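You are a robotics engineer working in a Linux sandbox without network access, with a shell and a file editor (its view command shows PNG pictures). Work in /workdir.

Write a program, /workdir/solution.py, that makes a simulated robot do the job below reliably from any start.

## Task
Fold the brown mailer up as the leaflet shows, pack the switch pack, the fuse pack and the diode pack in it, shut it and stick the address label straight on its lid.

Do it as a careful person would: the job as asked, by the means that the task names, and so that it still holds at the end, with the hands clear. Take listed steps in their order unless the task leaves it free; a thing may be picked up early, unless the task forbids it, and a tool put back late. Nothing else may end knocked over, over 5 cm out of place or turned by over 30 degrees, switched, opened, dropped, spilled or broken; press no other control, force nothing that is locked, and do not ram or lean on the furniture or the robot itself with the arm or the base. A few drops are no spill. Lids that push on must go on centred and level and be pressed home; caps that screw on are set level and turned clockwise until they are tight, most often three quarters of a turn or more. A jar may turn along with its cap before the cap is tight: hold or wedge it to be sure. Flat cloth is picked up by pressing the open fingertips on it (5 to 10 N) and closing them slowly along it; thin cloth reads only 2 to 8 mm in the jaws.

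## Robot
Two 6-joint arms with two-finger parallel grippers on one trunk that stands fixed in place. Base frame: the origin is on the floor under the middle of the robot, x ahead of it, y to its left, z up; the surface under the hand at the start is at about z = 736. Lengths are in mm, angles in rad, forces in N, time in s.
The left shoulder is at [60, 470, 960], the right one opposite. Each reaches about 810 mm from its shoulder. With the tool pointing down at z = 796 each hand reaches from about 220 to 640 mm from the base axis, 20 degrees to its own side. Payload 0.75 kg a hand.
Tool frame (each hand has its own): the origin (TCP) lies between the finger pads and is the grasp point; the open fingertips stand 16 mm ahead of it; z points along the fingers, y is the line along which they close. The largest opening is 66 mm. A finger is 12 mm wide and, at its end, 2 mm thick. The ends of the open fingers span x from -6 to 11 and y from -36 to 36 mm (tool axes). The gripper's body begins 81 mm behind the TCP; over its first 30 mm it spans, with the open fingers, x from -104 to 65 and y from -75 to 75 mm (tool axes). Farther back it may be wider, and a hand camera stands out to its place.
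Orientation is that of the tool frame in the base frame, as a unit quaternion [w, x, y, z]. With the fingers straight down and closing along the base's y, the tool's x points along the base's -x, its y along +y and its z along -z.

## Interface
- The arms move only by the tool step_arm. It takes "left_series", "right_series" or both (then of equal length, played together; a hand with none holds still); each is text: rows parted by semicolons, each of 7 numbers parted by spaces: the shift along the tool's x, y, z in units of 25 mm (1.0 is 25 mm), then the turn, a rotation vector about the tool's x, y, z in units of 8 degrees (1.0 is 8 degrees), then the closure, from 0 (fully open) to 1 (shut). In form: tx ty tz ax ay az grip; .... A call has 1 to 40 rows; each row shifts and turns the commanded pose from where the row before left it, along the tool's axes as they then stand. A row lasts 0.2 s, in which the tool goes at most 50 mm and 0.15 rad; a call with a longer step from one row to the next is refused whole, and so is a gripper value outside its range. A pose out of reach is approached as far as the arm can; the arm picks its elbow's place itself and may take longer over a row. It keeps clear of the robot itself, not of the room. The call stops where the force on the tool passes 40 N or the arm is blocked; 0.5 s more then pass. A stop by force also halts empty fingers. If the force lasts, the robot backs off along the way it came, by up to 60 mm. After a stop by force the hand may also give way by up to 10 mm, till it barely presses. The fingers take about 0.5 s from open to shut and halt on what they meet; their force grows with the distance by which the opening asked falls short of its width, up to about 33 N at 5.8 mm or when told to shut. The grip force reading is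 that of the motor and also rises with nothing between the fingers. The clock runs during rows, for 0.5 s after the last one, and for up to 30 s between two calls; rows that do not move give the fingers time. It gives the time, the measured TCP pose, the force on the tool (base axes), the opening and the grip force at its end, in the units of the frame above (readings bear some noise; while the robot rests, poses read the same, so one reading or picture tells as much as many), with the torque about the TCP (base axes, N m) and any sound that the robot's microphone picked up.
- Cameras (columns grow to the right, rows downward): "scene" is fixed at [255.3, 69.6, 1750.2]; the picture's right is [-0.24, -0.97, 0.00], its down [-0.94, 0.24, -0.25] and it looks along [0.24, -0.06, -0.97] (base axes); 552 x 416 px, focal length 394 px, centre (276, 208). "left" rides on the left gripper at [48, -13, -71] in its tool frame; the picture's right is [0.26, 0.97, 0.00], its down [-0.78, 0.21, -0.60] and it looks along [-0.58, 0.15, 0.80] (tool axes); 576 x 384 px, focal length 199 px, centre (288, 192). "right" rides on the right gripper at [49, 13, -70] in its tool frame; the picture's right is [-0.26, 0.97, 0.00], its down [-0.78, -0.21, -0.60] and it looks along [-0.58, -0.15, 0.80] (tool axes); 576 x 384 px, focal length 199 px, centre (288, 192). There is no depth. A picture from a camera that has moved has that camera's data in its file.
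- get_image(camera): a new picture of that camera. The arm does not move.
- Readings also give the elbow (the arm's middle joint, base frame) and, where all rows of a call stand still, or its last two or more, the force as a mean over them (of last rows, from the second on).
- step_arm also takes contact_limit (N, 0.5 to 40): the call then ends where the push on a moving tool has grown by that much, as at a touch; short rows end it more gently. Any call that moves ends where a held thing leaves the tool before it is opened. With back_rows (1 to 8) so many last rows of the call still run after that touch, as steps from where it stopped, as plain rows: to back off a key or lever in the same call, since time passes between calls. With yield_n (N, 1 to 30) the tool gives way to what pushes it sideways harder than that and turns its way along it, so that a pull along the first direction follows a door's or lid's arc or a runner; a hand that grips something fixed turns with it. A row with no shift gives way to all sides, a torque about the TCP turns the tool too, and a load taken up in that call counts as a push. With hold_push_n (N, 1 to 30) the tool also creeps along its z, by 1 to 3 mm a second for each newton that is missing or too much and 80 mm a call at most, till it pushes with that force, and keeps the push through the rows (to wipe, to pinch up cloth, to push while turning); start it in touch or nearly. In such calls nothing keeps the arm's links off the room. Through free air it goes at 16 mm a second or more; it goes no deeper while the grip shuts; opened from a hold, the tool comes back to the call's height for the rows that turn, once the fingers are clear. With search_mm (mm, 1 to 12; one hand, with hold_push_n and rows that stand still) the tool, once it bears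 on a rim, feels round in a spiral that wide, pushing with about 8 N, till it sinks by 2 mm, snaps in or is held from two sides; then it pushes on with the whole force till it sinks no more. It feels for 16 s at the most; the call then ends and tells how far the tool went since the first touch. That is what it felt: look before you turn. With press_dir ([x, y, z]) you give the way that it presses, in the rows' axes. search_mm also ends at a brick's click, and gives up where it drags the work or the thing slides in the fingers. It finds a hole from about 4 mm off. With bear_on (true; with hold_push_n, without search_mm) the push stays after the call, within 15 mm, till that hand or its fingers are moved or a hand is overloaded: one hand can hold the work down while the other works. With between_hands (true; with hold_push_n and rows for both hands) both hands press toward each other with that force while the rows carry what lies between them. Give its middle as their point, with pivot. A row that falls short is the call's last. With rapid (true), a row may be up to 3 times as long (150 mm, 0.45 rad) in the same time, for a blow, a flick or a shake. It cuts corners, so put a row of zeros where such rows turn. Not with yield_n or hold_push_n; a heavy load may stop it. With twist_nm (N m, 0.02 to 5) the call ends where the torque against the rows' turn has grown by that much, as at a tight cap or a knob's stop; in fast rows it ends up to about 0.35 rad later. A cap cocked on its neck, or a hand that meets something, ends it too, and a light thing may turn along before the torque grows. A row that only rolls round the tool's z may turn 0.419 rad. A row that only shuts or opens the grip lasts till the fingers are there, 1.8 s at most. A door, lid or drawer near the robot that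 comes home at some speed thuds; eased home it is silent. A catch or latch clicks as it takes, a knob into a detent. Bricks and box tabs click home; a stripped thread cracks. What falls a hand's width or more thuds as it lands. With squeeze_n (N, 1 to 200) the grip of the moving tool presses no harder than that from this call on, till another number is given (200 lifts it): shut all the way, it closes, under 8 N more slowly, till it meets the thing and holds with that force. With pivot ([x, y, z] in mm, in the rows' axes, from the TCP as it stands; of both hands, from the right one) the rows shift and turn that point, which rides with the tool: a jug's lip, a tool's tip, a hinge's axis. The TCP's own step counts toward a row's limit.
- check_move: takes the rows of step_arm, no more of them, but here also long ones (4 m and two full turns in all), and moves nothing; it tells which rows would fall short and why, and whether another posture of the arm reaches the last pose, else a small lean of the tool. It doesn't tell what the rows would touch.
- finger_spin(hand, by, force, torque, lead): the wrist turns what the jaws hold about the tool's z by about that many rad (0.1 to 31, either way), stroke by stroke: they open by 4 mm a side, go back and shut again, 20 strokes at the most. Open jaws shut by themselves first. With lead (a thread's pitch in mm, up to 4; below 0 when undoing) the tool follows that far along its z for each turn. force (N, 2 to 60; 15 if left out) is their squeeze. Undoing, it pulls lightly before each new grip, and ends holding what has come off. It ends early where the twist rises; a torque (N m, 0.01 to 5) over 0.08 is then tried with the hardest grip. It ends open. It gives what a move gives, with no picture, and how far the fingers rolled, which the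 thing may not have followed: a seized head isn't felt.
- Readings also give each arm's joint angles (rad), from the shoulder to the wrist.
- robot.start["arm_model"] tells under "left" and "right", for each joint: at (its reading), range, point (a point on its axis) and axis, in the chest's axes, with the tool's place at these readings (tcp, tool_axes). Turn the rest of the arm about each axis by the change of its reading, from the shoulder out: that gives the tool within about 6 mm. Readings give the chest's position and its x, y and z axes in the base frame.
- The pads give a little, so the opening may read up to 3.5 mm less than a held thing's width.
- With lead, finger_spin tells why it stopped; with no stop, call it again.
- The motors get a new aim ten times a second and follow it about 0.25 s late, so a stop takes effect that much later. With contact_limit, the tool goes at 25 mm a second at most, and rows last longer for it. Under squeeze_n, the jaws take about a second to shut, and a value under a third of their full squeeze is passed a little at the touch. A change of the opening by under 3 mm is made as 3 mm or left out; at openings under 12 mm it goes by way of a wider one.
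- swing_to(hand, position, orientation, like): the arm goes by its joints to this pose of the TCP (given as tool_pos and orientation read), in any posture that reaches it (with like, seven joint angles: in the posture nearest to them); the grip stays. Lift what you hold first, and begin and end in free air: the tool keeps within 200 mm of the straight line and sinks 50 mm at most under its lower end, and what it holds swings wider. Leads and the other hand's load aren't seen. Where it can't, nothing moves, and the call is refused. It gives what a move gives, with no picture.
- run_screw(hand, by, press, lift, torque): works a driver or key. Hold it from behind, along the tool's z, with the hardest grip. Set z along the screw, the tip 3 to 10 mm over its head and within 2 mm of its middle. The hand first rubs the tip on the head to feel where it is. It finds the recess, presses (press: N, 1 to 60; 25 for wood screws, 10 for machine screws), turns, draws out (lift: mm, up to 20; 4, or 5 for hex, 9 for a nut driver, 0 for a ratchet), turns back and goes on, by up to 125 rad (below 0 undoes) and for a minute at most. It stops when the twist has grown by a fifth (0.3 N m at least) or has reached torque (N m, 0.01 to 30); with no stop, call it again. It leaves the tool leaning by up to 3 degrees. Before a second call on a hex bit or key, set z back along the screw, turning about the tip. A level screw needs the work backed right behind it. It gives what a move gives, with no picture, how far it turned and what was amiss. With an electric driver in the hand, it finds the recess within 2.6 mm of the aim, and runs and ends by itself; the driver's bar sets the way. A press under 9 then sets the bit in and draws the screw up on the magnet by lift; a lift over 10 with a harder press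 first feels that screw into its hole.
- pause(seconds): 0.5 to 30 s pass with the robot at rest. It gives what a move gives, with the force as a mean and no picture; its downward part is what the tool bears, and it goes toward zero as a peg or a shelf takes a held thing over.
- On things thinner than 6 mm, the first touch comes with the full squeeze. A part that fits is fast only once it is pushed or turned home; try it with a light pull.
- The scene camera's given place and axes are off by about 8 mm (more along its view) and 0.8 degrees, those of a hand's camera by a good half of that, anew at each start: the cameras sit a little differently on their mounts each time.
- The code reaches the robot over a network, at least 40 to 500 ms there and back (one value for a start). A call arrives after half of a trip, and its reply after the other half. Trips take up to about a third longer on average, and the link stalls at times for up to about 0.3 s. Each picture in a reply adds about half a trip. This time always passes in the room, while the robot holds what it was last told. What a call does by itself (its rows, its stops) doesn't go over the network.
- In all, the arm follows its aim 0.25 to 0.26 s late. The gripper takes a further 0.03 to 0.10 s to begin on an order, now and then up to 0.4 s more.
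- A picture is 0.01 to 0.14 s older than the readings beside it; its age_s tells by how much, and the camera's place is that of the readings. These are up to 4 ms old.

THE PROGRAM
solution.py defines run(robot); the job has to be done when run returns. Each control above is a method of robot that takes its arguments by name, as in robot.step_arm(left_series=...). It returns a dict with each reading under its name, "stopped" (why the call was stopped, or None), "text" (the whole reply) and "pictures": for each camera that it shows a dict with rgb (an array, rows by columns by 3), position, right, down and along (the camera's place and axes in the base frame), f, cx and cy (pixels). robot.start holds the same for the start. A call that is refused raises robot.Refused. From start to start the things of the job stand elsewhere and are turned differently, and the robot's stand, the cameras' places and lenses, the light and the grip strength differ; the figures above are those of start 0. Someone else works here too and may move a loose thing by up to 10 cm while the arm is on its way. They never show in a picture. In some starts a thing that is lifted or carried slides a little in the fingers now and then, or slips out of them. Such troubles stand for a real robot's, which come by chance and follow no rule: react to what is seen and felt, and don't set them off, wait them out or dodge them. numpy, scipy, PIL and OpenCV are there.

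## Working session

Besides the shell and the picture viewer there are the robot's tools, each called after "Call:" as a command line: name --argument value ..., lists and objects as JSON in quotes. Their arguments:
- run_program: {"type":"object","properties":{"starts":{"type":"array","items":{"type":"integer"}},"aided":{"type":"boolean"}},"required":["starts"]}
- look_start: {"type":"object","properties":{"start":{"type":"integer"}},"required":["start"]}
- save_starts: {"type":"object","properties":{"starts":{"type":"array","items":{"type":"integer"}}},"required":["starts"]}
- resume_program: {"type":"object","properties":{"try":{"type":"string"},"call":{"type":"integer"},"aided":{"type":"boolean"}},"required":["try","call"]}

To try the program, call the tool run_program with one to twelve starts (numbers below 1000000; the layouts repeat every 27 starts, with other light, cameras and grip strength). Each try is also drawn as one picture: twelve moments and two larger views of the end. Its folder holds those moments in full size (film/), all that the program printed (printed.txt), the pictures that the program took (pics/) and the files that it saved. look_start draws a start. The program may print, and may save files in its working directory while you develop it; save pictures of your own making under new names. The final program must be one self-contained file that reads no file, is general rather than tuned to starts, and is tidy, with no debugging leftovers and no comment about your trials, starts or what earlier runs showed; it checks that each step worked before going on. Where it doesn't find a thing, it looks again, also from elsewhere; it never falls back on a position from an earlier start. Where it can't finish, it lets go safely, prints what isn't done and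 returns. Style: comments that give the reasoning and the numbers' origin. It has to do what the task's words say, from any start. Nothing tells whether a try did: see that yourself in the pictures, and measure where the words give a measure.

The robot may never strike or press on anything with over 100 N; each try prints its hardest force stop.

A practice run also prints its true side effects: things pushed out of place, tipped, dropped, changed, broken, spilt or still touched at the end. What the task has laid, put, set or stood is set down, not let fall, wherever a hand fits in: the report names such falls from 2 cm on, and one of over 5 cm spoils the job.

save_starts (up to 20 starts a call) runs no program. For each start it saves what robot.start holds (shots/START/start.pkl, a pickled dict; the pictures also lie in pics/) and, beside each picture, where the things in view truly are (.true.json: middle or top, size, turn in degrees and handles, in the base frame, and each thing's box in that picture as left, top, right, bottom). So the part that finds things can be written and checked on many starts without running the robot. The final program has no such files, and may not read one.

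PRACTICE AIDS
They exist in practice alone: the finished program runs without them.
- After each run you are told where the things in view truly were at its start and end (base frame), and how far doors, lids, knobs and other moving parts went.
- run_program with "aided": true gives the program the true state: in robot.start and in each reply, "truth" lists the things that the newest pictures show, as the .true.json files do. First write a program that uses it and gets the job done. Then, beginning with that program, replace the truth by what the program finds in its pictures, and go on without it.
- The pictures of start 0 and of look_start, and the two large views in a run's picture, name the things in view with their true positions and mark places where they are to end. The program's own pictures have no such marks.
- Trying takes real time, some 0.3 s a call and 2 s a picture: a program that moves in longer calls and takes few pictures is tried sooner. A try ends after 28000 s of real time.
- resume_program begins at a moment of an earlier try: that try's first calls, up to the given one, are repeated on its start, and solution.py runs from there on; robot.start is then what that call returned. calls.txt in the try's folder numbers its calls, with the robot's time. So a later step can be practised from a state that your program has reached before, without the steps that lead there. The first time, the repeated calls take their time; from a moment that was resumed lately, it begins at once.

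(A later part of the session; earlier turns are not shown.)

Call:
resume_program --try "088_start8" --call 590 --aided true

```text
start 8: the program crashed; ended at 1200 s after 32 calls; force stops 0; side effects: wp label is still touched; picture: runs/090_start8/film.png
truly, at the start (base frame, mm): brown mailer middle [460.0, -242.0, 746.0], turned 3.0 degrees; switch pack middle [305.0, 65.0, 753.0], turned 39.0 degrees; brown mailer inside top [460.0, -238.0, 748.0], turned 3.0 degrees; fuse pack middle [399.0, 77.0, 753.0], turned 27.0 degrees; diode pack middle [413.0, 158.0, 753.0], turned 112.0 degrees; address label middle [541.0, 6.0, 820.0], turned -60.0 degrees; brown mailer left outer wall middle [346.0, -249.0, 746.0], turned to -0.0 degrees (shut 90.0, open 0.0); brown mailer left wall top middle [311.0, -251.0, 746.0], turned to -0.0 degrees (shut 90.0, open 0.0); brown mailer left back ear middle [353.0, -167.0, 746.0], turned to 0.0 degrees (shut 90.0, open 0.0); brown mailer tuck flap middle [446.0, -1.0, 746.0], turned to -0.0 degrees (shut 90.0, open 0.0); brown mailer left inner wall middle [277.0, -253.0, 746.0], turned to -0.0 degrees (shut 90.0, open 0.0); brown mailer left front ear middle [363.0, -330.0, 746.0], turned to -0.0 degrees (shut 90.0, open 0.0); brown mailer back wall middle [456.0, -159.0, 746.0], turned to -0.0 degrees (shut 90.0, open 0.0); brown mailer left lid wing middle [356.0, -84.0, 746.0], turned to 0.0 degrees (shut 90.0, open 0.0); brown mailer front wall middle [465.0, -325.0, 746.0], turned to 0.0 degrees (shut 90.0, open 0.0); brown mailer lid middle [451.0, -78.0, 746.0], turned to -0.0 degrees (shut 90.0, open 0.0)
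truly, at the end (base frame, mm): brown mailer middle [337.0, -160.0, 746.0], turned -144.0 degrees; switch pack middle [305.0, 65.0, 753.0], turned 39.0 degrees; fuse pack middle [399.0, 77.0, 753.0], turned 27.0 degrees; diode pack middle [413.0, 158.0, 753.0], turned 112.0 degrees; address label middle [531.0, 2.0, 876.0], turned -61.0 degrees; label feeder middle [593.0, 36.0, 782.0], turned -60.0 degrees; brown mailer left wall top middle [402.0, -113.0, 809.0], turned to 90.4 degrees (shut 90.0, open 0.0); brown mailer left outer wall middle [404.0, -111.0, 778.0], turned to 89.6 degrees (shut 90.0, open 0.0); brown mailer left front ear middle [384.0, -89.0, 777.0], turned to 89.4 degrees (shut 90.0, open 0.0); brown mailer left inner wall middle [398.0, -115.0, 779.0], turned to 89.0 degrees (shut 90.0, open 0.0); brown mailer left lid wing middle [395.0, -120.0, 784.0], turned to 93.6 degrees (shut 90.0, open 0.0); brown mailer lid middle [337.0, -160.0, 807.0], turned to 91.4 degrees (shut 90.0, open 0.0); brown mailer front wall middle [306.0, -118.0, 778.0], turned to 89.3 degrees (shut 90.0, open 0.0); brown mailer back wall middle [367.0, -201.0, 778.0], turned to 91.0 degrees (shut 90.0, open 0.0); brown mailer right wall top middle [272.0, -207.0, 809.0], turned to 94.8 degrees (shut 90.0, open 0.0); brown mailer right inner wall middle [275.0, -205.0, 778.0], turned to 84.5 degrees (shut 90.0, open 0.0)
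truly, parts that move: brown mailer left outer wall turns from 90 (shut) to 0 (open) degrees: -0 at the start, -0 to 90.4 on the way, 89.6 at the end; brown mailer left wall top turns from 90 (shut) to 0 (open) degrees: -0 at the start, -0 to 90.4 on the way, 90.4 at the end; brown mailer left back ear turns from 90 (shut) to 0 (open) degrees: 0 at the start, 0 to 0 on the way, 0 at the end; brown mailer tuck flap turns from 90 (shut) to 0 (open) degrees: -0 at the start, -0 to 88.1 on the way, 88.1 at the end; brown mailer left inner wall turns from 90 (shut) to 0 (open) degrees: -0 at the start, -0 to 89 on the way, 89 at the end; brown mailer left front ear turns from 90 (shut) to 0 (open) degrees: -0 at the start, -0 to 90 on the way, 89.4 at the end; brown mailer back wall turns from 90 (shut) to 0 (open) degrees: -0 at the start, -0 to 91.2 on the way, 91 at the end; brown mailer left lid wing turns from 90 (shut) to 0 (open) degrees: 0 at the start, 0 to 93.6 on the way, 93.6 at the end
test
```

```bash
cd /workdir && W=250 ./l.sh | sed 's/ F[0-9]* B.*//'; python3 dev/sheet.py 3 0.7 $(ls runs/090_start8/pics/*left.png | tail -5) $(ls runs/090_start8/pics/*right.png | tail -1)
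```

```text
== 090_start8
594 1156s look M[367,-212,746]/-142/0
616 1177s look M[337,-160,746]/-144/0
622 1200s picked L[-251.0, -15.0, 131.0] yaw83 tilt14 z[124. 139.] inhand[-0.  1. 28.] tip[-238.  -16.  135.] w0.2{}
622 1200s save:2210 < main:2302 < run:2261 PicklingError("Can't pickle <class '<run_path>.Load'>: import of module '<run_path>' failed")
states
```

View /workdir/v/s.png

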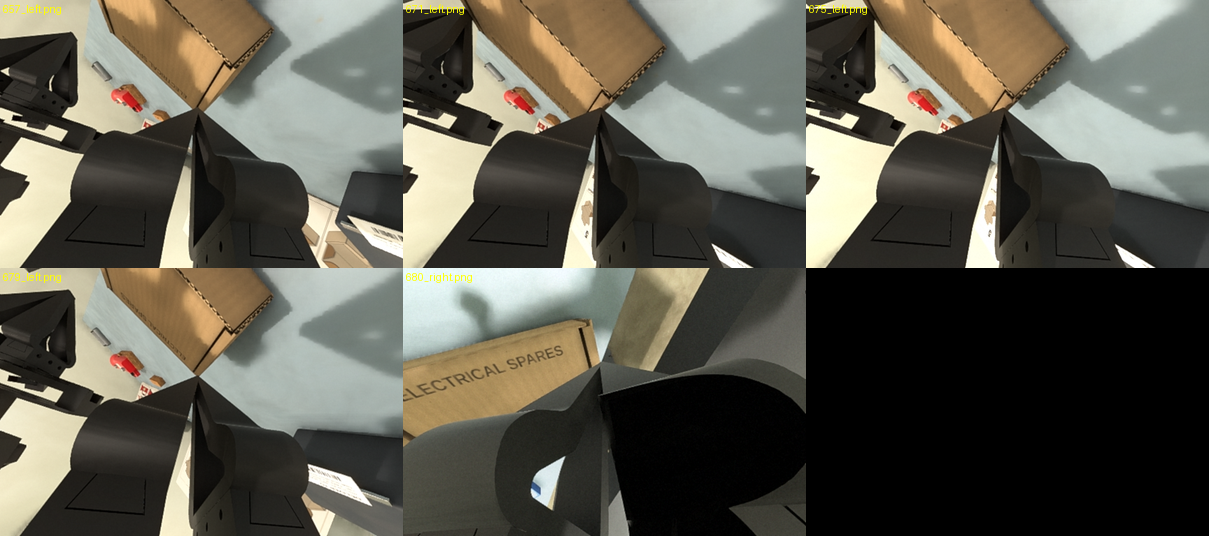

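```bash
cd /workdir && python3 - <<'E'
import sys; sys.path.insert(0,'/workdir/dev')
from ed import sub
sub('dev/hooks.py',"arms=[dict(a.__dict__) for a in rig.arms]","arms=[dict(a.__dict__,load=a.load and (a.load.name,tuple(a.load.grip),a.load.width)) for a in rig.arms]")
sub('dev/hooks.py',"a.__dict__.update(d)","a.__dict__.update(d); a.load=a.load and Load(a.load[0],Ways(*a.load[1]),a.load[2])")
E
./go.sh x_label 088_start8/state_590 | tail -1 | cut -c1-60
```

```text
613 1220s L[-261.0, 2.0, 75.0] yaw80 tilt0 z[75. 76.] inhand
```

Call:
resume_program --try "088_start8" --call 590 --aided true

```text
start 8: the program crashed; ended at 1213 s after 45 calls; force stops 1, the hardest at 40 N; side effects: wp box lid is still touched; picture: runs/091_start8/film.png
truly, at the start (base frame, mm): brown mailer middle [460.0, -242.0, 746.0], turned 3.0 degrees; switch pack middle [305.0, 65.0, 753.0], turned 39.0 degrees; brown mailer inside top [460.0, -238.0, 748.0], turned 3.0 degrees; fuse pack middle [399.0, 77.0, 753.0], turned 27.0 degrees; diode pack middle [413.0, 158.0, 753.0], turned 112.0 degrees; address label middle [541.0, 6.0, 820.0], turned -60.0 degrees; brown mailer left outer wall middle [346.0, -249.0, 746.0], turned to -0.0 degrees (shut 90.0, open 0.0); brown mailer left wall top middle [311.0, -251.0, 746.0], turned to -0.0 degrees (shut 90.0, open 0.0); brown mailer left back ear middle [353.0, -167.0, 746.0], turned to 0.0 degrees (shut 90.0, open 0.0); brown mailer tuck flap middle [446.0, -1.0, 746.0], turned to -0.0 degrees (shut 90.0, open 0.0); brown mailer left inner wall middle [277.0, -253.0, 746.0], turned to -0.0 degrees (shut 90.0, open 0.0); brown mailer left front ear middle [363.0, -330.0, 746.0], turned to -0.0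 degrees (shut 90.0, open 0.0); brown mailer back wall middle [456.0, -159.0, 746.0], turned to -0.0 degrees (shut 90.0, open 0.0); brown mailer left lid wing middle [356.0, -84.0, 746.0], turned to 0.0 degrees (shut 90.0, open 0.0); brown mailer front wall middle [465.0, -325.0, 746.0], turned to 0.0 degrees (shut 90.0, open 0.0); brown mailer lid middle [451.0, -78.0, 746.0], turned to -0.0 degrees (shut 90.0, open 0.0)
truly, at the end (base frame, mm): switch pack middle [305.0, 65.0, 753.0], turned 39.0 degrees; brown mailer inside top [325.0, -46.0, 748.0], turned -128.0 degrees; fuse pack middle [399.0, 77.0, 753.0], turned 27.0 degrees; diode pack middle [413.0, 158.0, 753.0], turned 112.0 degrees; address label middle [541.0, 6.0, 820.0], turned -60.0 degrees; brown mailer left wall top middle [371.0, 20.0, 809.0], turned to 94.1 degrees (shut 90.0, open 0.0); brown mailer left lid wing middle [366.0, 11.0, 784.0], turned to 93.2 degrees (shut 90.0, open 0.0); brown mailer left outer wall middle [373.0, 22.0, 778.0], turned to 89.6 degrees (shut 90.0, open 0.0); brown mailer left inner wall middle [368.0, 17.0, 778.0], turned to 85.3 degrees (shut 90.0, open 0.0); label feeder middle [593.0, 36.0, 782.0], turned -60.0 degrees; brown mailer back wall middle [362.0, -75.0, 778.0], turned to 91.2 degrees (shut 90.0, open 0.0); brown mailer lid middle [322.0, -44.0, 807.0], turned to 91.4 degrees (shut 90.0, open 0.0); brown mailer tuck flap middle [283.0, -14.0, 777.0], turned to 88.2 degrees (shut 90.0, open 0.0); brown mailer front wall middle [280.0, -12.0, 778.0], turned to 89.2 degrees (shut 90.0, open 0.0); brown mailer right wall top middle [272.0, -107.0, 809.0], turned to 94.7 degrees (shut 90.0, open 0.0); leaflet middle [804.0, -157.0, 878.0], turned -87.0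 degrees
truly, parts that move: brown mailer left outer wall turns from 90 (shut) to 0 (open) degrees: -0 at the start, -0 to 90.4 on the way, 89.6 at the end; brown mailer left wall top turns from 90 (shut) to 0 (open) degrees: -0 at the start, -0 to 94.9 on the way, 94.1 at the end; brown mailer left back ear turns from 90 (shut) to 0 (open) degrees: 0 at the start, 0 to 0 on the way, 0 at the end; brown mailer tuck flap turns from 90 (shut) to 0 (open) degrees: -0 at the start, -0 to 88.2 on the way, 88.2 at the end; brown mailer left inner wall turns from 90 (shut) to 0 (open) degrees: -0 at the start, -0 to 89 on the way, 85.3 at the end; brown mailer left front ear turns from 90 (shut) to 0 (open) degrees: -0 at the start, -0 to 90 on the way, 89.4 at the end; brown mailer back wall turns from 90 (shut) to 0 (open) degrees: -0 at the start, -0 to 91.2 on the way, 91.2 at the end; brown mailer left lid wing turns from 90 (shut) to 0 (open) degrees: 0 at the start, 0 to 93.6 on the way, 93.2 at the end
test
```

```bash
cd /workdir && W=250 ./l.sh | sed 's/ F[0-9]* B.*//'; python3 dev/sheet.py 3 0.7 $(ls runs/091_start8/pics/*left.png | tail -5) $(ls runs/091_start8/pics/*right.png | tail -1)
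```

```text
== 091_start8
594 1156s look M[367,-212,746]/-142/0
607 1169s look M[348,-170,746]/-147/0
624 1188s look M[348,-170,746]/-147/0
633 1211s STOP stopped in row 3 (right hand): the force on the tool passed its limit at 40 N (the readings are from after the stop); the commanded pose is now the me
635 1212s play:583 < move:552 < reach_in:1751 < pick_up:2119 < fetch:2107 < main:2301 < run:2261 Setback('a move was cut short (stopped in row 3 (right hand): the force on the tool passed )')
states
```

View /workdir/v/s.png

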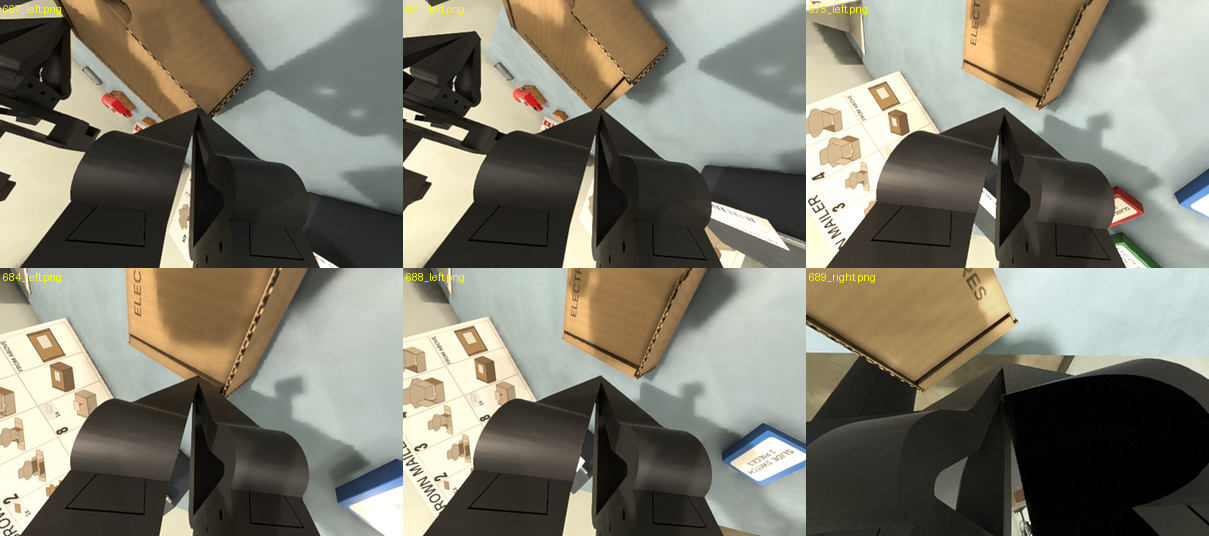

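```bash
cd /workdir && python3 - <<'E'
import sys; sys.path.insert(0,'/workdir/dev')
from ed import sub
sub('58',"""# lead is the arm that has to make the first stroke.  spared are balls in the room that the mailer must leave free.
Task = namedtuple('Task', 'strokes mismatch lift lead spared', defaults=(lambda a, b: 0, 0, None, np.zeros((0, 4))))""","""Task = namedtuple('Task', 'strokes mismatch lift', defaults=(lambda a, b: 0, 0))""")
sub('58',"""                           + 5 * np.maximum(0.9 - before[:, 2], 0) ** 2)
    return costs""","""                           + 5 * np.maximum(0.9 - before[:, 2], 0) ** 2)
    if stroke.toll and len(way):
        station, way = np.unique(station), np.unique(way)
        costs[np.ix_(station, way)] += stroke.toll(arm, some(stroke.ways, way), stations[station])
    return costs""")
sub('58',"""    keys, spared = task.strokes[0].keys, moved_balls(inverse(stations), task.spared)
    return np.all([(keys[0].shape.distance(spared[..., :3]) - spared[..., 3] > 20).all(1)]
                  + [room.crowding(key.shape, stations) < 1 for key in keys[2::3]], 0)""","""    return np.all([room.crowding(key.shape, stations) < 1 for key in task.strokes[0].keys[2::3]], 0)""")
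sub('58'," if task.lead is not order[1])",")")
sub('58',"[[task.lead is not arm for arm in self.arms[::-1]]]","")
sub('58',"""# Points on top of the finished side walls.
RIMS = np.array([(sx * 80.5, y, 66.5) for sx in BOTH for y in (-30, -10, 10, 30)])


""","")
sub('58',"return RIMS, 160.0, RIMS.mean(0)","return rectangle_corners((130, 72), BOX_HEIGHT), 140.0, BOX_HEIGHT * Z")
sub('20',"MID = CARD / 2\n","MID = CARD / 2\nBOX_HEIGHT = 65.0\n")
sub('70',"    return Task([shutting(shape, stages), pressing(shape, RIMS,","    tops = [(sx * 80.5, y, 66.5) for sx in BOTH for y in (-30, -10, 10)]\n    return Task([shutting(shape, stages), pressing(shape, tops,")
sub('55',"""meanwhile.\"\"\"

    def __init__(self, shape, ways, keys_for, variants=(), picking=False):
        self.keys_for, self.picking = keys_for, picking""","""meanwhile.
    toll(arm, ways, stations) gives further costs, by station and way.\"\"\"

    def __init__(self, shape, ways, keys_for, variants=(), picking=False, toll=None):
        self.keys_for, self.picking, self.toll = keys_for, picking, toll""")
sub('75',"""    return grips([(x, 0, -7) for x in (-14, -7, 0, 7, 14)], [180], (67, 71, 75, 79, 83), [0])""","""    return grips([(x, 0, -7) for x in (-14, -7, 0, 7, 14)], (0, 180), (67, 71, 75, 79, 83), [0])""")
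sub('75',"grips([(0, 0, -10)], [180],","grips([(0, 0, -10)], (0, 180),")
sub('75',"def placing(shape, name, ways):","""def either_way(ways):
    \"\"\"Each grip twice: follow is by how much the thing is turned where it ends.\"\"\"
    turns = np.repeat([0, 180], len(ways.cost))
    return some(ways, np.tile(np.arange(len(ways.cost)), 2))._replace(follow=turns, cost=np.zeros(len(turns)))


def stow_pack(shape, name, ways, toll):""")
sub('75',"pack_place(name) @ ways.axes, width - 8","pack_place(name) @ turn(Z, ways.follow) @ ways.axes, width - 8")
sub('75',"""._replace(gap=OPEN)]

    return Stroke(shape, ways, keys_for)""","""._replace(gap=OPEN)]

    return Task([Stroke(shape, either_way(ways), keys_for, toll=toll)])""")
s=open('src/75_packing.py').read()
a=s.index('def laying(')
s=s[:a]+'''def stick_label(shape, ways, toll):
    """Lay the label on the lid, far edge first, so steeply that the lower finger clears the box.  The other
    hand presses it on, well away from the fingers that hold it.  Then these let go and slide out."""
    def keys_for(shape, ways):
        place = shape.frame['lid'] @ LABEL_PLACE @ turn(Z, ways.follow)
        down = Key(place @ shift(4 * Z) @ ways.axes @ turn(X, -14 * ways.finger, TIP), 0, shape, NAMES, 12, wait=0.4)
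        free = down._replace(tool=down.tool @ shift(-7 * np.outer(ways.finger, Y)), gap=14.0)
        out = free._replace(tool=shift(-30 * unit(free.tool[:, :3, 2] * LEVEL)) @ free.tool, wait=0.0)
        return [backed_off(down, 0, 50), backed_off(down, 0, 26), down, free, out, backed_off(out, 50, 20)]

    ways, place = either_way(ways), shape.frame['lid'] @ LABEL_PLACE
    # Upside down the label is as straight, but it is better if it reads like the print on the lid.
    ways = ways._replace(spot=apply(place @ turn(Z, ways.follow) @ ways.axes, TIP), cost=ways.follow / 60)
    spots = apply(place, [(x, y, 0) for x in (-22, 0, 22) for y in (-14, 14)])
    return Task([Stroke(shape, ways, keys_for, toll=toll), pressing(shape, spots, push=-8 * Z)], no_nearer_than(27))


def delivery(shape, name, ways, toll):
    return stow_pack(shape, name, ways, toll) if name in PACKS else stick_label(shape, ways, toll)


def only(chosen):
    """A toll that leaves a stroke to one arm."""
    return lambda arm, ways, stations: 0 if arm is chosen else np.inf


def blocking(shape, stations, balls):
    """By station and set of balls: inf where the mailer is in their way, else 0."""
    balls = moved_balls(inverse(stations)[:, None], balls.reshape(-1, 4)).reshape(len(stations), *balls.shape)
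    return np.where((shape.distance(balls[..., :3]) - balls[..., 3]).min(-1) > 20, 0, np.inf)
'''
open('src/75_packing.py','w').write(s)
s=open('src/80_job.py').read()
a=s.index('    def picks('); b=s.index('    def pick_up(')
s=s[:a]+'''    def anchor(self, name):
        return self.things[name] @ shift(-height_of(name) * Z)

    def errand(self, shape, name):
        """The delivery of a thing that has yet to be picked up.  That has its own cost, and needs room."""
        def toll(arm, ways, stations):
            stroke = taking(name, ways)
            return (way_costs(self.room, arm, stroke, anchor[None]) / 2
                    + blocking(shape, stations, swept_balls(arm, stroke, slice(None), anchor)))

        anchor = self.anchor(name)
        return delivery(shape, name, taking(name, pack_grips() if name in PACKS else label_grips()).ways, toll)

    def fetch(self, name):
        """Slide the mailer to where it can take the thing, then pick that up with the grip that suits."""
        self.room.put_packs({other: pose for other, pose in self.things.items() if other != name})
        task = self.errand(self.shape, name)
        stroke = taking(name, task.strokes[0].ways)
        if any(way_costs(self.room, arm, stroke, self.anchor(name)[None]).min() < np.inf for arm in self.rig.arms):
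            arm, stroke, way, _ = self.arrange(task)[0]
            self.pick_up(name, Part(arm, taking(name, some(stroke.ways, [way])), 0, self.anchor(name)))
        else:
            self.reposition(name, stroke)

'''+s[b:]
a=s.index('    def reposition('); b=s.index('    def stow(')
s=s[:a]+'''    def reposition(self, name, wanted):
        """Pick a pack up anyhow and set it down nearby, where the wanted stroke can take it."""
        old, stroke, room = self.anchor(name), taking(name, any_grips()), self.room
        spots = old @ lying(*self.random.normal(0, 50, (2, 2000)), 0, self.random.uniform(0, 360, 2000))
        balls = moved_balls(spots, np.array([[0, 0, 0, 50.0]]))
        spots = spots[(room.clearance(balls) > 0) & (room.from_edge[room.cells(balls[:, 0])] > 45)]
        costs = np.array([way_costs(room, arm, stroke, old[None]) + way_costs(room, arm, stroke, spots)
                          + (way_costs(room, arm, wanted, spots).min(1) + Stations.apart(spots, old) / 100)[:, None]
                          for arm in self.rig.arms])
        if name not in PACKS or costs.min(initial=np.inf) == np.inf:
            raise Setback(f'the {name} is out of reach')
        arm, spot, way = np.unravel_index(costs.argmin(), costs.shape)
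        pick, put = (Part(self.rig.arms[arm], stroke, way, anchor) for anchor in (old, spots[spot]))
        needed = np.vstack([swept_balls(*pick), swept_balls(*put)])[None]
        self.arrange(stow_pack(self.shape, name, wanted.ways, lambda arm, ways, stations: blocking(self.shape, stations, needed)))
        self.pick_up(name, pick)
        self.set_down(put)

    def set_down(self, part):
        """The reverse of picking up."""
        arm, keys = part.arm, self.keys(part)[::-1]
        self.travel({arm: (arm.solve(keys[0].tool), arm.gap)})
        self.rig.move(self.path(part, keys[:4]).wait(0.6))
        self.things[arm.load.name] = part.anchor @ shift(PACK_HEIGHT * Z)
        self.let_go(arm)
        self.rig.move(self.path(part, keys[4:]))

'''+s[b:]
s=s.replace("Task([placing(self.shape, name, grip._replace(cost=np.zeros(1)))], lead=arm)","stow_pack(self.shape, name, grip, only(arm))")
s=s.replace("""        rig.move(self.path(part, keys[4:]))
        return part.anchor""","""        rig.move(self.path(part, keys[4:]))
        del self.things[name]""").replace("  Gives its anchor as found.","")
open('src/80_job.py','w').write(s)
sub('75',"return Stroke(Mailer(shift(1e4 * X)), ways,","return Stroke(Mailer(shift(1e4 * X)), ways._replace(cost=np.zeros(len(ways.cost))),")
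sub('dev/x_pack.py'," {ps(r)}","");sub('dev/x_pack.py',"fetch_pack","fetch")
s=open('dev/x_label.py').read()
a=s.index('    picks='); b=s.index("    log('picked")
s=s[:a]+"    b.fetch('label'); arm,=[a for a in rig.arms if a.load]; other=rig.other(arm)\n"+s[b:]
s=s.replace("stick_label(b.shape,arm.load.grip._replace(cost=np.zeros(1)))._replace(lead=arm)","stick_label(b.shape,arm.load.grip,only(arm))")
open('dev/x_label.py','w').write(s)
E
./go.sh x_pack 085_start8/state_443 | cut -c1-100; time ./go.sh x_label 088_start8/state_590 | cut -c1-100 | head -4
```

```text
443 831s {'switch pack': ([305.0, 65.0, 753.0], 39.0), 'fuse pack': ([399.0, 77.0, 753.0], 27.0), 'd
448 848s tow R@[-55,-94,2] az-78 el0 r90 f0(360.0,-60.0)/180.0
454 866s pick_up switch pack L@[0,0,-7] az-0 el75 r0 f180 (303.0,65.0)/40.0 w32.0 f32.0
455 870s engage L@[0,0,-7] az-0 el75 r0 f180
464 884s stow 1.00 (-28.0,4.0)/90.0 sw[55,-125,8]/39/0 fu[-39,-137,8]/27/0 di[-53,-218,8]/-68/0
470 897s pick_up fuse pack L@[14,0,-7] az-0 el79 r0 f180 (396.0,77.0)/30.0 w24.0 f24.0
471 901s engage L@[14,0,-7] az-0 el79 r0 f180
480 916s stow 1.00 (-4.0,4.0)/90.0 sw[55,-125,8]/39/0 fu[-39,-137,8]/27/0 di[-53,-218,8]/-68/0
486 932s pick_up diode pack L@[14,0,-7] az180 el67 r0 f0 (411.0,158.0)/110.0 w28.0 f28.0
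487 938s engage L@[14,0,-7] az180 el67 r0 f0
496 952s stow 1.00 (35.0,4.0)/90.0 sw[55,-125,8]/39/0 fu[-39,-137,8]/27/0 di[-53,-218,8]/-68/0
496 952s DONE
596 1165s picked L[-272.0, -63.0, 75.0] yaw82 tilt0 z[75. 76.] inhand[14. 46. 61.] tip[-251.  -93.  
598 1181s engage L@[-8,-13,63] az-120 el13 r270 f0 R@[40,15,64] az90 el68 r180 f0
598 1181s L[-272.0, -63.0, 75.0] yaw82 tilt0 z[75. 76.] inhand[-199.  116. -123.] tip[ -8. -14. 117.
601 1191s L[-272.0, -63.0, 75.0] yaw82 tilt0 z[75. 76.] inhand[-199.   94. -133.] tip[ -8. -14.  93.
real	0m2.110s
user	0m2.375s
sys	0m0.154s
```

Call:
resume_program --try "088_start8" --call 590 --aided true

```text
start 8: the program crashed; ended at 1209 s after 27 calls; force stops 0; side effects: wp label is still touched; picture: runs/092_start8/film.png
truly, at the start (base frame, mm): brown mailer middle [460.0, -242.0, 746.0], turned 3.0 degrees; switch pack middle [305.0, 65.0, 753.0], turned 39.0 degrees; brown mailer inside top [460.0, -238.0, 748.0], turned 3.0 degrees; fuse pack middle [399.0, 77.0, 753.0], turned 27.0 degrees; diode pack middle [413.0, 158.0, 753.0], turned 112.0 degrees; address label middle [541.0, 6.0, 820.0], turned -60.0 degrees; brown mailer left outer wall middle [346.0, -249.0, 746.0], turned to -0.0 degrees (shut 90.0, open 0.0); brown mailer left wall top middle [311.0, -251.0, 746.0], turned to -0.0 degrees (shut 90.0, open 0.0); brown mailer left back ear middle [353.0, -167.0, 746.0], turned to 0.0 degrees (shut 90.0, open 0.0); brown mailer tuck flap middle [446.0, -1.0, 746.0], turned to -0.0 degrees (shut 90.0, open 0.0); brown mailer left inner wall middle [277.0, -253.0, 746.0], turned to -0.0 degrees (shut 90.0, open 0.0); brown mailer left front ear middle [363.0, -330.0, 746.0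], turned to -0.0 degrees (shut 90.0, open 0.0); brown mailer back wall middle [456.0, -159.0, 746.0], turned to -0.0 degrees (shut 90.0, open 0.0); brown mailer left lid wing middle [356.0, -84.0, 746.0], turned to 0.0 degrees (shut 90.0, open 0.0); brown mailer front wall middle [465.0, -325.0, 746.0], turned to 0.0 degrees (shut 90.0, open 0.0); brown mailer lid middle [451.0, -78.0, 746.0], turned to -0.0 degrees (shut 90.0, open 0.0)
truly, at the end (base frame, mm): brown mailer middle [388.0, -115.0, 748.0], turned -143.0 degrees; switch pack middle [305.0, 65.0, 753.0], turned 39.0 degrees; brown mailer inside top [390.0, -118.0, 750.0], turned -143.0 degrees; fuse pack middle [399.0, 77.0, 753.0], turned 27.0 degrees; diode pack middle [413.0, 158.0, 753.0], turned 112.0 degrees; address label middle [357.0, -138.0, 835.0], turned -118.0 degrees; brown mailer lid middle [389.0, -114.0, 809.0], turned to 91.4 degrees (shut 90.0, open 0.0); brown mailer right wall top middle [325.0, -162.0, 813.0], turned to 88.3 degrees (shut 90.0, open 0.0); brown mailer right lid wing middle [335.0, -156.0, 788.0], turned to 102.0 degrees (shut 90.0, open 0.0); brown mailer tuck flap middle [359.0, -75.0, 779.0], turned to 88.2 degrees (shut 90.0, open 0.0); brown mailer front wall middle [357.0, -73.0, 779.0], turned to 89.3 degrees (shut 90.0, open 0.0); brown mailer right inner wall middle [327.0, -160.0, 782.0], turned to 91.1 degrees (shut 90.0, open 0.0); brown mailer right outer wall middle [321.0, -165.0, 781.0], turned to 89.6 degrees (shut 90.0, open 0.0); brown mailer back wall middle [419.0, -155.0, 780.0], turned to 91.0 degrees (shut 90.0, open 0.0); brown mailer left wall top middle [452.0, -66.0, 809.0], turned to 90.3 degrees (shut 90.0, open 0.0); brown mailer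 left inner wall middle [449.0, -68.0, 779.0], turned to 89.0 degrees (shut 90.0, open 0.0)
truly, parts that move: brown mailer left outer wall turns from 90 (shut) to 0 (open) degrees: -0 at the start, -0 to 89.6 on the way, 89.6 at the end; brown mailer left wall top turns from 90 (shut) to 0 (open) degrees: -0 at the start, -0 to 90.3 on the way, 90.3 at the end; brown mailer left back ear turns from 90 (shut) to 0 (open) degrees: 0 at the start, 0 to 0 on the way, 0 at the end; brown mailer tuck flap turns from 90 (shut) to 0 (open) degrees: -0 at the start, -0 to 88.2 on the way, 88.2 at the end; brown mailer left inner wall turns from 90 (shut) to 0 (open) degrees: -0 at the start, -0 to 89 on the way, 89 at the end; brown mailer left front ear turns from 90 (shut) to 0 (open) degrees: -0 at the start, -0 to -0 on the way, -0 at the end; brown mailer back wall turns from 90 (shut) to 0 (open) degrees: -0 at the start, -0 to 91.2 on the way, 91 at the end; brown mailer left lid wing turns from 90 (shut) to 0 (open) degrees: 0 at the start, 0 to 93.6 on the way, 93.6 at the end
test
```

```bash
cd /workdir && W=250 ./l.sh | sed 's/ F[0-9]* B.*//'; python3 dev/sheet.py 3 0.7 $(ls runs/092_start8/pics/*right.png | tail -5) $(ls runs/092_start8/pics/*left.png | tail -1)
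```

```text
== 092_start8
599 1169s picked L[-260.0, -64.0, 125.0] yaw81 tilt17 z[115. 135.] inhand[20.  2. 41.] tip[-251.  -92.  132.] w0.0{}
605 1186s look M[367,-212,746]/-142/0
605 1186s engage L@[-8,-13,63] az-120 el13 r270 f0 R@[40,15,64] az90 el68 r180 f0
605 1186s L[16.0, -5.0, 103.0] yaw-3 tilt28 z[ 85. 121.] inhand[20.  2. 42.] tip[ -9. -16. 116.] w0.0{}
609 1197s L[17.0, -2.0, 81.0] yaw-2 tilt25 z[65. 97.] inhand[20.  0. 41.] tip[ -9. -14.  92.] w0.0{}
611 1201s L[18.0, -0.0, 68.0] yaw-1 tilt3 z[63. 74.] inhand[20. -9. 39.] tip[ -9. -14.  69.] w0.0{}
613 1203s L[19.0, 2.0, 71.0] yaw-2 tilt3 z[63. 79.] inhand[21. -4. 40.] tip[ -7. -11.  78.] w14.0{}
615 1207s L[4.0, -22.0, 71.0] yaw3 tilt3 z[63. 78.] inhand[19. -4. 41.] tip[-21. -36.  78.] w14.0{}
617 1209s L[-38.0, -65.0, 90.0] yaw24 tilt85 z[ 65. 114.] inhand[ 3. 19. 38.] tip[-43. -77. 116.] w14.0{}
states 599 605 609
```

View /workdir/v/s.png

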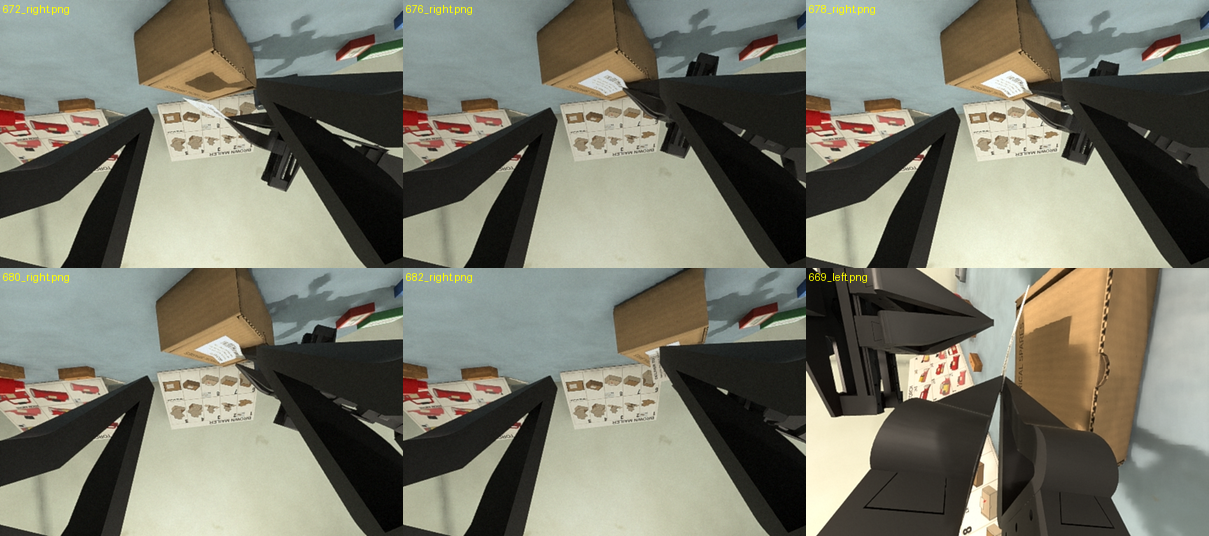

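```bash
cd /workdir && cat >> src/80_job.py <<'E'

    def apply_label(self, arm):
        """The label may have shifted in the fingers, so the scene camera checks it while it hovers over the lid."""
        rig, grip = self.rig, arm.load.grip
        worker, presser = self.arrange(stick_label(self.shape, grip, only(arm)))
        if not self.approach([worker]):
            raise Setback('the mailer has moved')
        meant = arm.tool() @ turn(X, -LABEL_SLOPE * grip.finger[0], TIP) @ inverse(grip.axes[0])
        score, found = spot_closely(rig.view(), 'label', ON_CARD, meant)
        if score < SURE:
            self.let_go(arm)
            raise Setback('the label is not in the hand')
        worker.stroke.ways.axes[worker.way] = inverse(found) @ meant @ grip.axes[0]
        self.take_hold(worker)
        self.travel({presser.arm: (presser.arm.solve(self.keys(presser)[0].tool), 0)})
        self.take_hold(presser)
        self.let_go(arm)
        rig.move(self.path(worker, self.keys(worker)[3:]))
        self.lift_off(presser.arm)
        return score, inverse(meant) @ found
E
python3 - <<'E'
import sys; sys.path.insert(0,'/workdir/dev')
from ed import sub
sub('75',"np.arange(-150, -29, 15), [13],","np.arange(-150, -29, 15), [LABEL_SLOPE],")
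sub('75',"  At a lower slope than this the hand would meet the table.","")
sub('75',"shift(18 * X)\n","shift(18 * X)\nLABEL_SLOPE = 13  # of the hand that takes the label; any flatter, and it would meet the table\n")
sub('75',"def delivery(","""def press_label(shape, pose):
    \"\"\"Dab the label down all over; rubbing would drag the box along.\"\"\"
    spots = apply(pose, [(x, y, 0) for x in (0, 14, 28, -14, -28) for y in (0, 16, -16)])

    def keys_for(shape, ways):
        dabs = [Key(touching(ways.axes, 1, 0, spot, -Z), 0, shape, speed=25, push=-7 * Z, wait=0.4) for spot in spots]
        hops = [key for dab in dabs for key in (backed_off(dab, 0, 8), dab, backed_off(dab, 0, 8))]
        return [backed_off(dabs[0], 20, 25), *hops, backed_off(dabs[0], 60, 10)._replace(gap=OPEN)]

    return Task([Stroke(shape, all_ways(spots[:1], ALL_ROUND[::2], (54, 68, 80), UPPER_ROLLS), keys_for)])


def delivery(""")
E
cat > dev/x_label.py <<'E'
def tl(b,arm):
    t=SPY.fresh.get('address label')
    if not t: return 'unseen'
    return f"L{apply(inverse(b.mailer.pose),t['centre']).round().tolist()} yaw{wrap(t['yaw']-yaw_of(b.mailer.pose)):.0f} tilt{t['tilt']} z{np.subtract(t['foot_top_z'],b.rig.table_z).round()} tip{tipm(b,arm).round()} F{fm(b,arm)}"+str({k:v for k,v in t.items() if k not in('name','centre','size','yaw','tilt','foot_top_z')})
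def main(robot):
    global CALL_ROWS
    b=begin(robot,Packer); rig=b.rig
    if 'label' in b.things: b.fetch('label')
    arm,=[a for a in rig.arms if a.load]; other=rig.other(arm)
    CALL_ROWS=6; take=Rig.take
    Rig.take=lambda s,r:(take(s,r),arm.load or log(tl(b,arm)))
    s,p=b.apply_label(arm); Rig.take=take; CALL_ROWS=40; log(s,ps(p)); b.park(); b.look(); save(b,'')
    s,p=spot_closely(rig.view(),'label',ON_CARD,b.mailer.frame['lid']@LABEL_PLACE); p=inverse(b.mailer.pose)@p; log(s,ps(p),tl(b,arm))
    parts=b.engage(press_label(b.shape,p)); b.perform(parts); b.look(parts[0].arm); log(tl(b,arm)); b.park()
E
./go.sh x_label 092_start8/state_599 | cut -c1-100
```

```text
611 1206s 1 (0.0,-0.0)/0.0
612 1212s einsum:1423 < rotate:71 < fm:2273 < tl:2342 < main:2351 < run:2306 ValueError('einstein su
```

```bash
cd /workdir && sed -i "s/lambda s,k:np.array(s.gap)/lambda s,k:np.array(s.gap if 'grip' in k else [0,0,0.])/" dev/mock.py && ./go.sh x_label 092_start8/state_599 | cut -c1-100
```

```text
611 1206s 1 (0.0,-0.0)/0.0
612 1212s 1 (18.0,0.7)/-0.0 L[-260.0, -64.0, 125.0] yaw81 tilt17 z[115. 135.] tip[-390. -562.  268.]
613 1215s engage R@[18,1,64] az-0 el80 r135 f0
622 1246s L[-260.0, -64.0, 125.0] yaw81 tilt17 z[115. 135.] tip[-390. -562.  268.] F[0. 0. 0.]{}
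```

Call:
resume_program --try "092_start8" --call 599 --aided true

```text
start 8: the program crashed; ended at 1267 s after 52 calls; force stops 0; side effects: none; picture: runs/093_start8/film.png
truly, at the start (base frame, mm): brown mailer middle [460.0, -242.0, 746.0], turned 3.0 degrees; switch pack middle [305.0, 65.0, 753.0], turned 39.0 degrees; brown mailer inside top [460.0, -238.0, 748.0], turned 3.0 degrees; fuse pack middle [399.0, 77.0, 753.0], turned 27.0 degrees; diode pack middle [413.0, 158.0, 753.0], turned 112.0 degrees; address label middle [541.0, 6.0, 820.0], turned -60.0 degrees; brown mailer left outer wall middle [346.0, -249.0, 746.0], turned to -0.0 degrees (shut 90.0, open 0.0); brown mailer left wall top middle [311.0, -251.0, 746.0], turned to -0.0 degrees (shut 90.0, open 0.0); brown mailer left back ear middle [353.0, -167.0, 746.0], turned to 0.0 degrees (shut 90.0, open 0.0); brown mailer tuck flap middle [446.0, -1.0, 746.0], turned to -0.0 degrees (shut 90.0, open 0.0); brown mailer left inner wall middle [277.0, -253.0, 746.0], turned to -0.0 degrees (shut 90.0, open 0.0); brown mailer left front ear middle [363.0, -330.0, 746.0], turned to -0.0 degrees (shut 90.0, open 0.0); brown mailer back wall middle [456.0, -159.0, 746.0], turned to -0.0 degrees (shut 90.0, open 0.0); brown mailer left lid wing middle [356.0, -84.0, 746.0], turned to 0.0 degrees (shut 90.0, open 0.0); brown mailer front wall middle [465.0, -325.0, 746.0], turned to 0.0 degrees (shut 90.0, open 0.0); brown mailer lid middle [451.0, -78.0, 746.0], turned to -0.0 degrees (shut 90.0, open 0.0)
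truly, at the end (base frame, mm): switch pack middle [305.0, 65.0, 753.0], turned 39.0 degrees; fuse pack middle [399.0, 77.0, 753.0], turned 27.0 degrees; diode pack middle [413.0, 158.0, 753.0], turned 112.0 degrees; address label middle [352.0, -226.0, 809.0], turned -141.0 degrees; brown mailer right wall top middle [301.0, -266.0, 810.0], turned to 88.3 degrees (shut 90.0, open 0.0); brown mailer right lid wing middle [313.0, -259.0, 785.0], turned to 102.0 degrees (shut 90.0, open 0.0); brown mailer right outer wall middle [299.0, -268.0, 778.0], turned to 89.6 degrees (shut 90.0, open 0.0); brown mailer right inner wall middle [304.0, -264.0, 779.0], turned to 91.1 degrees (shut 90.0, open 0.0); brown mailer back wall middle [396.0, -257.0, 778.0], turned to 91.1 degrees (shut 90.0, open 0.0); thumb screw middle [493.0, -678.0, 803.0], turned -89.0 degrees; brown mailer lid middle [365.0, -217.0, 807.0], turned to 91.5 degrees (shut 90.0, open 0.0); brown mailer tuck flap middle [335.0, -178.0, 777.0], turned to 88.1 degrees (shut 90.0, open 0.0); brown mailer left wall top middle [428.0, -168.0, 809.0], turned to 90.3 degrees (shut 90.0, open 0.0); brown mailer front wall middle [333.0, -176.0, 778.0], turned to 89.3 degrees (shut 90.0, open 0.0); brown mailer left inner wall middle [425.0, -171.0, 779.0], turned to 89.0 degrees (shut 90.0, open 0.0); brown mailer left outer wall middle [431.0, -166.0, 778.0], turned to 89.6 degrees (shut 90.0, open 0.0)
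truly, parts that move: brown mailer left outer wall turns from 90 (shut) to 0 (open) degrees: -0 at the start, -0 to 89.6 on the way, 89.6 at the end; brown mailer left wall top turns from 90 (shut) to 0 (open) degrees: -0 at the start, -0 to 90.3 on the way, 90.3 at the end; brown mailer left back ear turns from 90 (shut) to 0 (open) degrees: 0 at the start, 0 to 0 on the way, 0 at the end; brown mailer tuck flap turns from 90 (shut) to 0 (open) degrees: -0 at the start, -0 to 88.2 on the way, 88.1 at the end; brown mailer left inner wall turns from 90 (shut) to 0 (open) degrees: -0 at the start, -0 to 89 on the way, 89 at the end; brown mailer left front ear turns from 90 (shut) to 0 (open) degrees: -0 at the start, -0 to 89.4 on the way, 89.4 at the end; brown mailer back wall turns from 90 (shut) to 0 (open) degrees: -0 at the start, -0 to 91.2 on the way, 91.1 at the end; brown mailer left lid wing turns from 90 (shut) to 0 (open) degrees: 0 at the start, 0 to 0 on the way, 0 at the end
test
```

```bash
cd /workdir && W=250 ./l.sh | sed 's/ F[0-9]* B.*//'; python3 dev/sheet.py 2 0.8 $(ls runs/093_start8/pics/*right.png | tail -2)
```

```text
== 093_start8
610 1186s look M[367,-212,746]/-142/0
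630 1215s L[19.0, -1.0, 69.0] yaw-0 tilt3 z[62. 76.] tip[ -7. -14.  76.] F[  4.  16. -10.]{}
631 1217s L[17.0, -1.0, 64.0] yaw-0 tilt3 z[62. 66.] tip[-14. -27.  75.] F[  5.  16. -10.]{}
632 1219s L[17.0, -1.0, 64.0] yaw-0 tilt3 z[62. 66.] tip[-20. -39.  74.] F[  5.  17. -10.]{}
633 1221s L[17.0, -1.0, 64.0] yaw-0 tilt3 z[62. 66.] tip[-40. -78. 115.] F[ 4. 17. -7.]{}
634 1223s L[17.0, -1.0, 64.0] yaw-0 tilt3 z[62. 66.] tip[-40. -78. 115.] F[ 3. 16. -7.]{}
635 1224s L[17.0, -1.0, 64.0] yaw-0 tilt3 z[62. 66.] tip[-40. -78. 115.] F[ 4. 16. -7.]{}
635 1224s 0.7766417264938354 (0.5,0.7)/-1.5
637 1230s look M[367,-212,746]/-142/0
638 1230s 0.9380574822425842 (15.3,0.8)/0.5 L[15.0, 0.0, 64.0] yaw1 tilt3 z[62. 66.] tip[-385. -568.  269.] F[-9.  8.  4.]{}
641 1234s look M[367,-212,746]/-142/0
641 1234s engage R@[15,1,64] az-0 el80 r135 f0
650 1263s L[16.0, -1.0, 64.0] yaw1 tilt3 z[62. 65.] tip[-394. -567.  269.] F[-9.  7.  2.]{}
states 637
```

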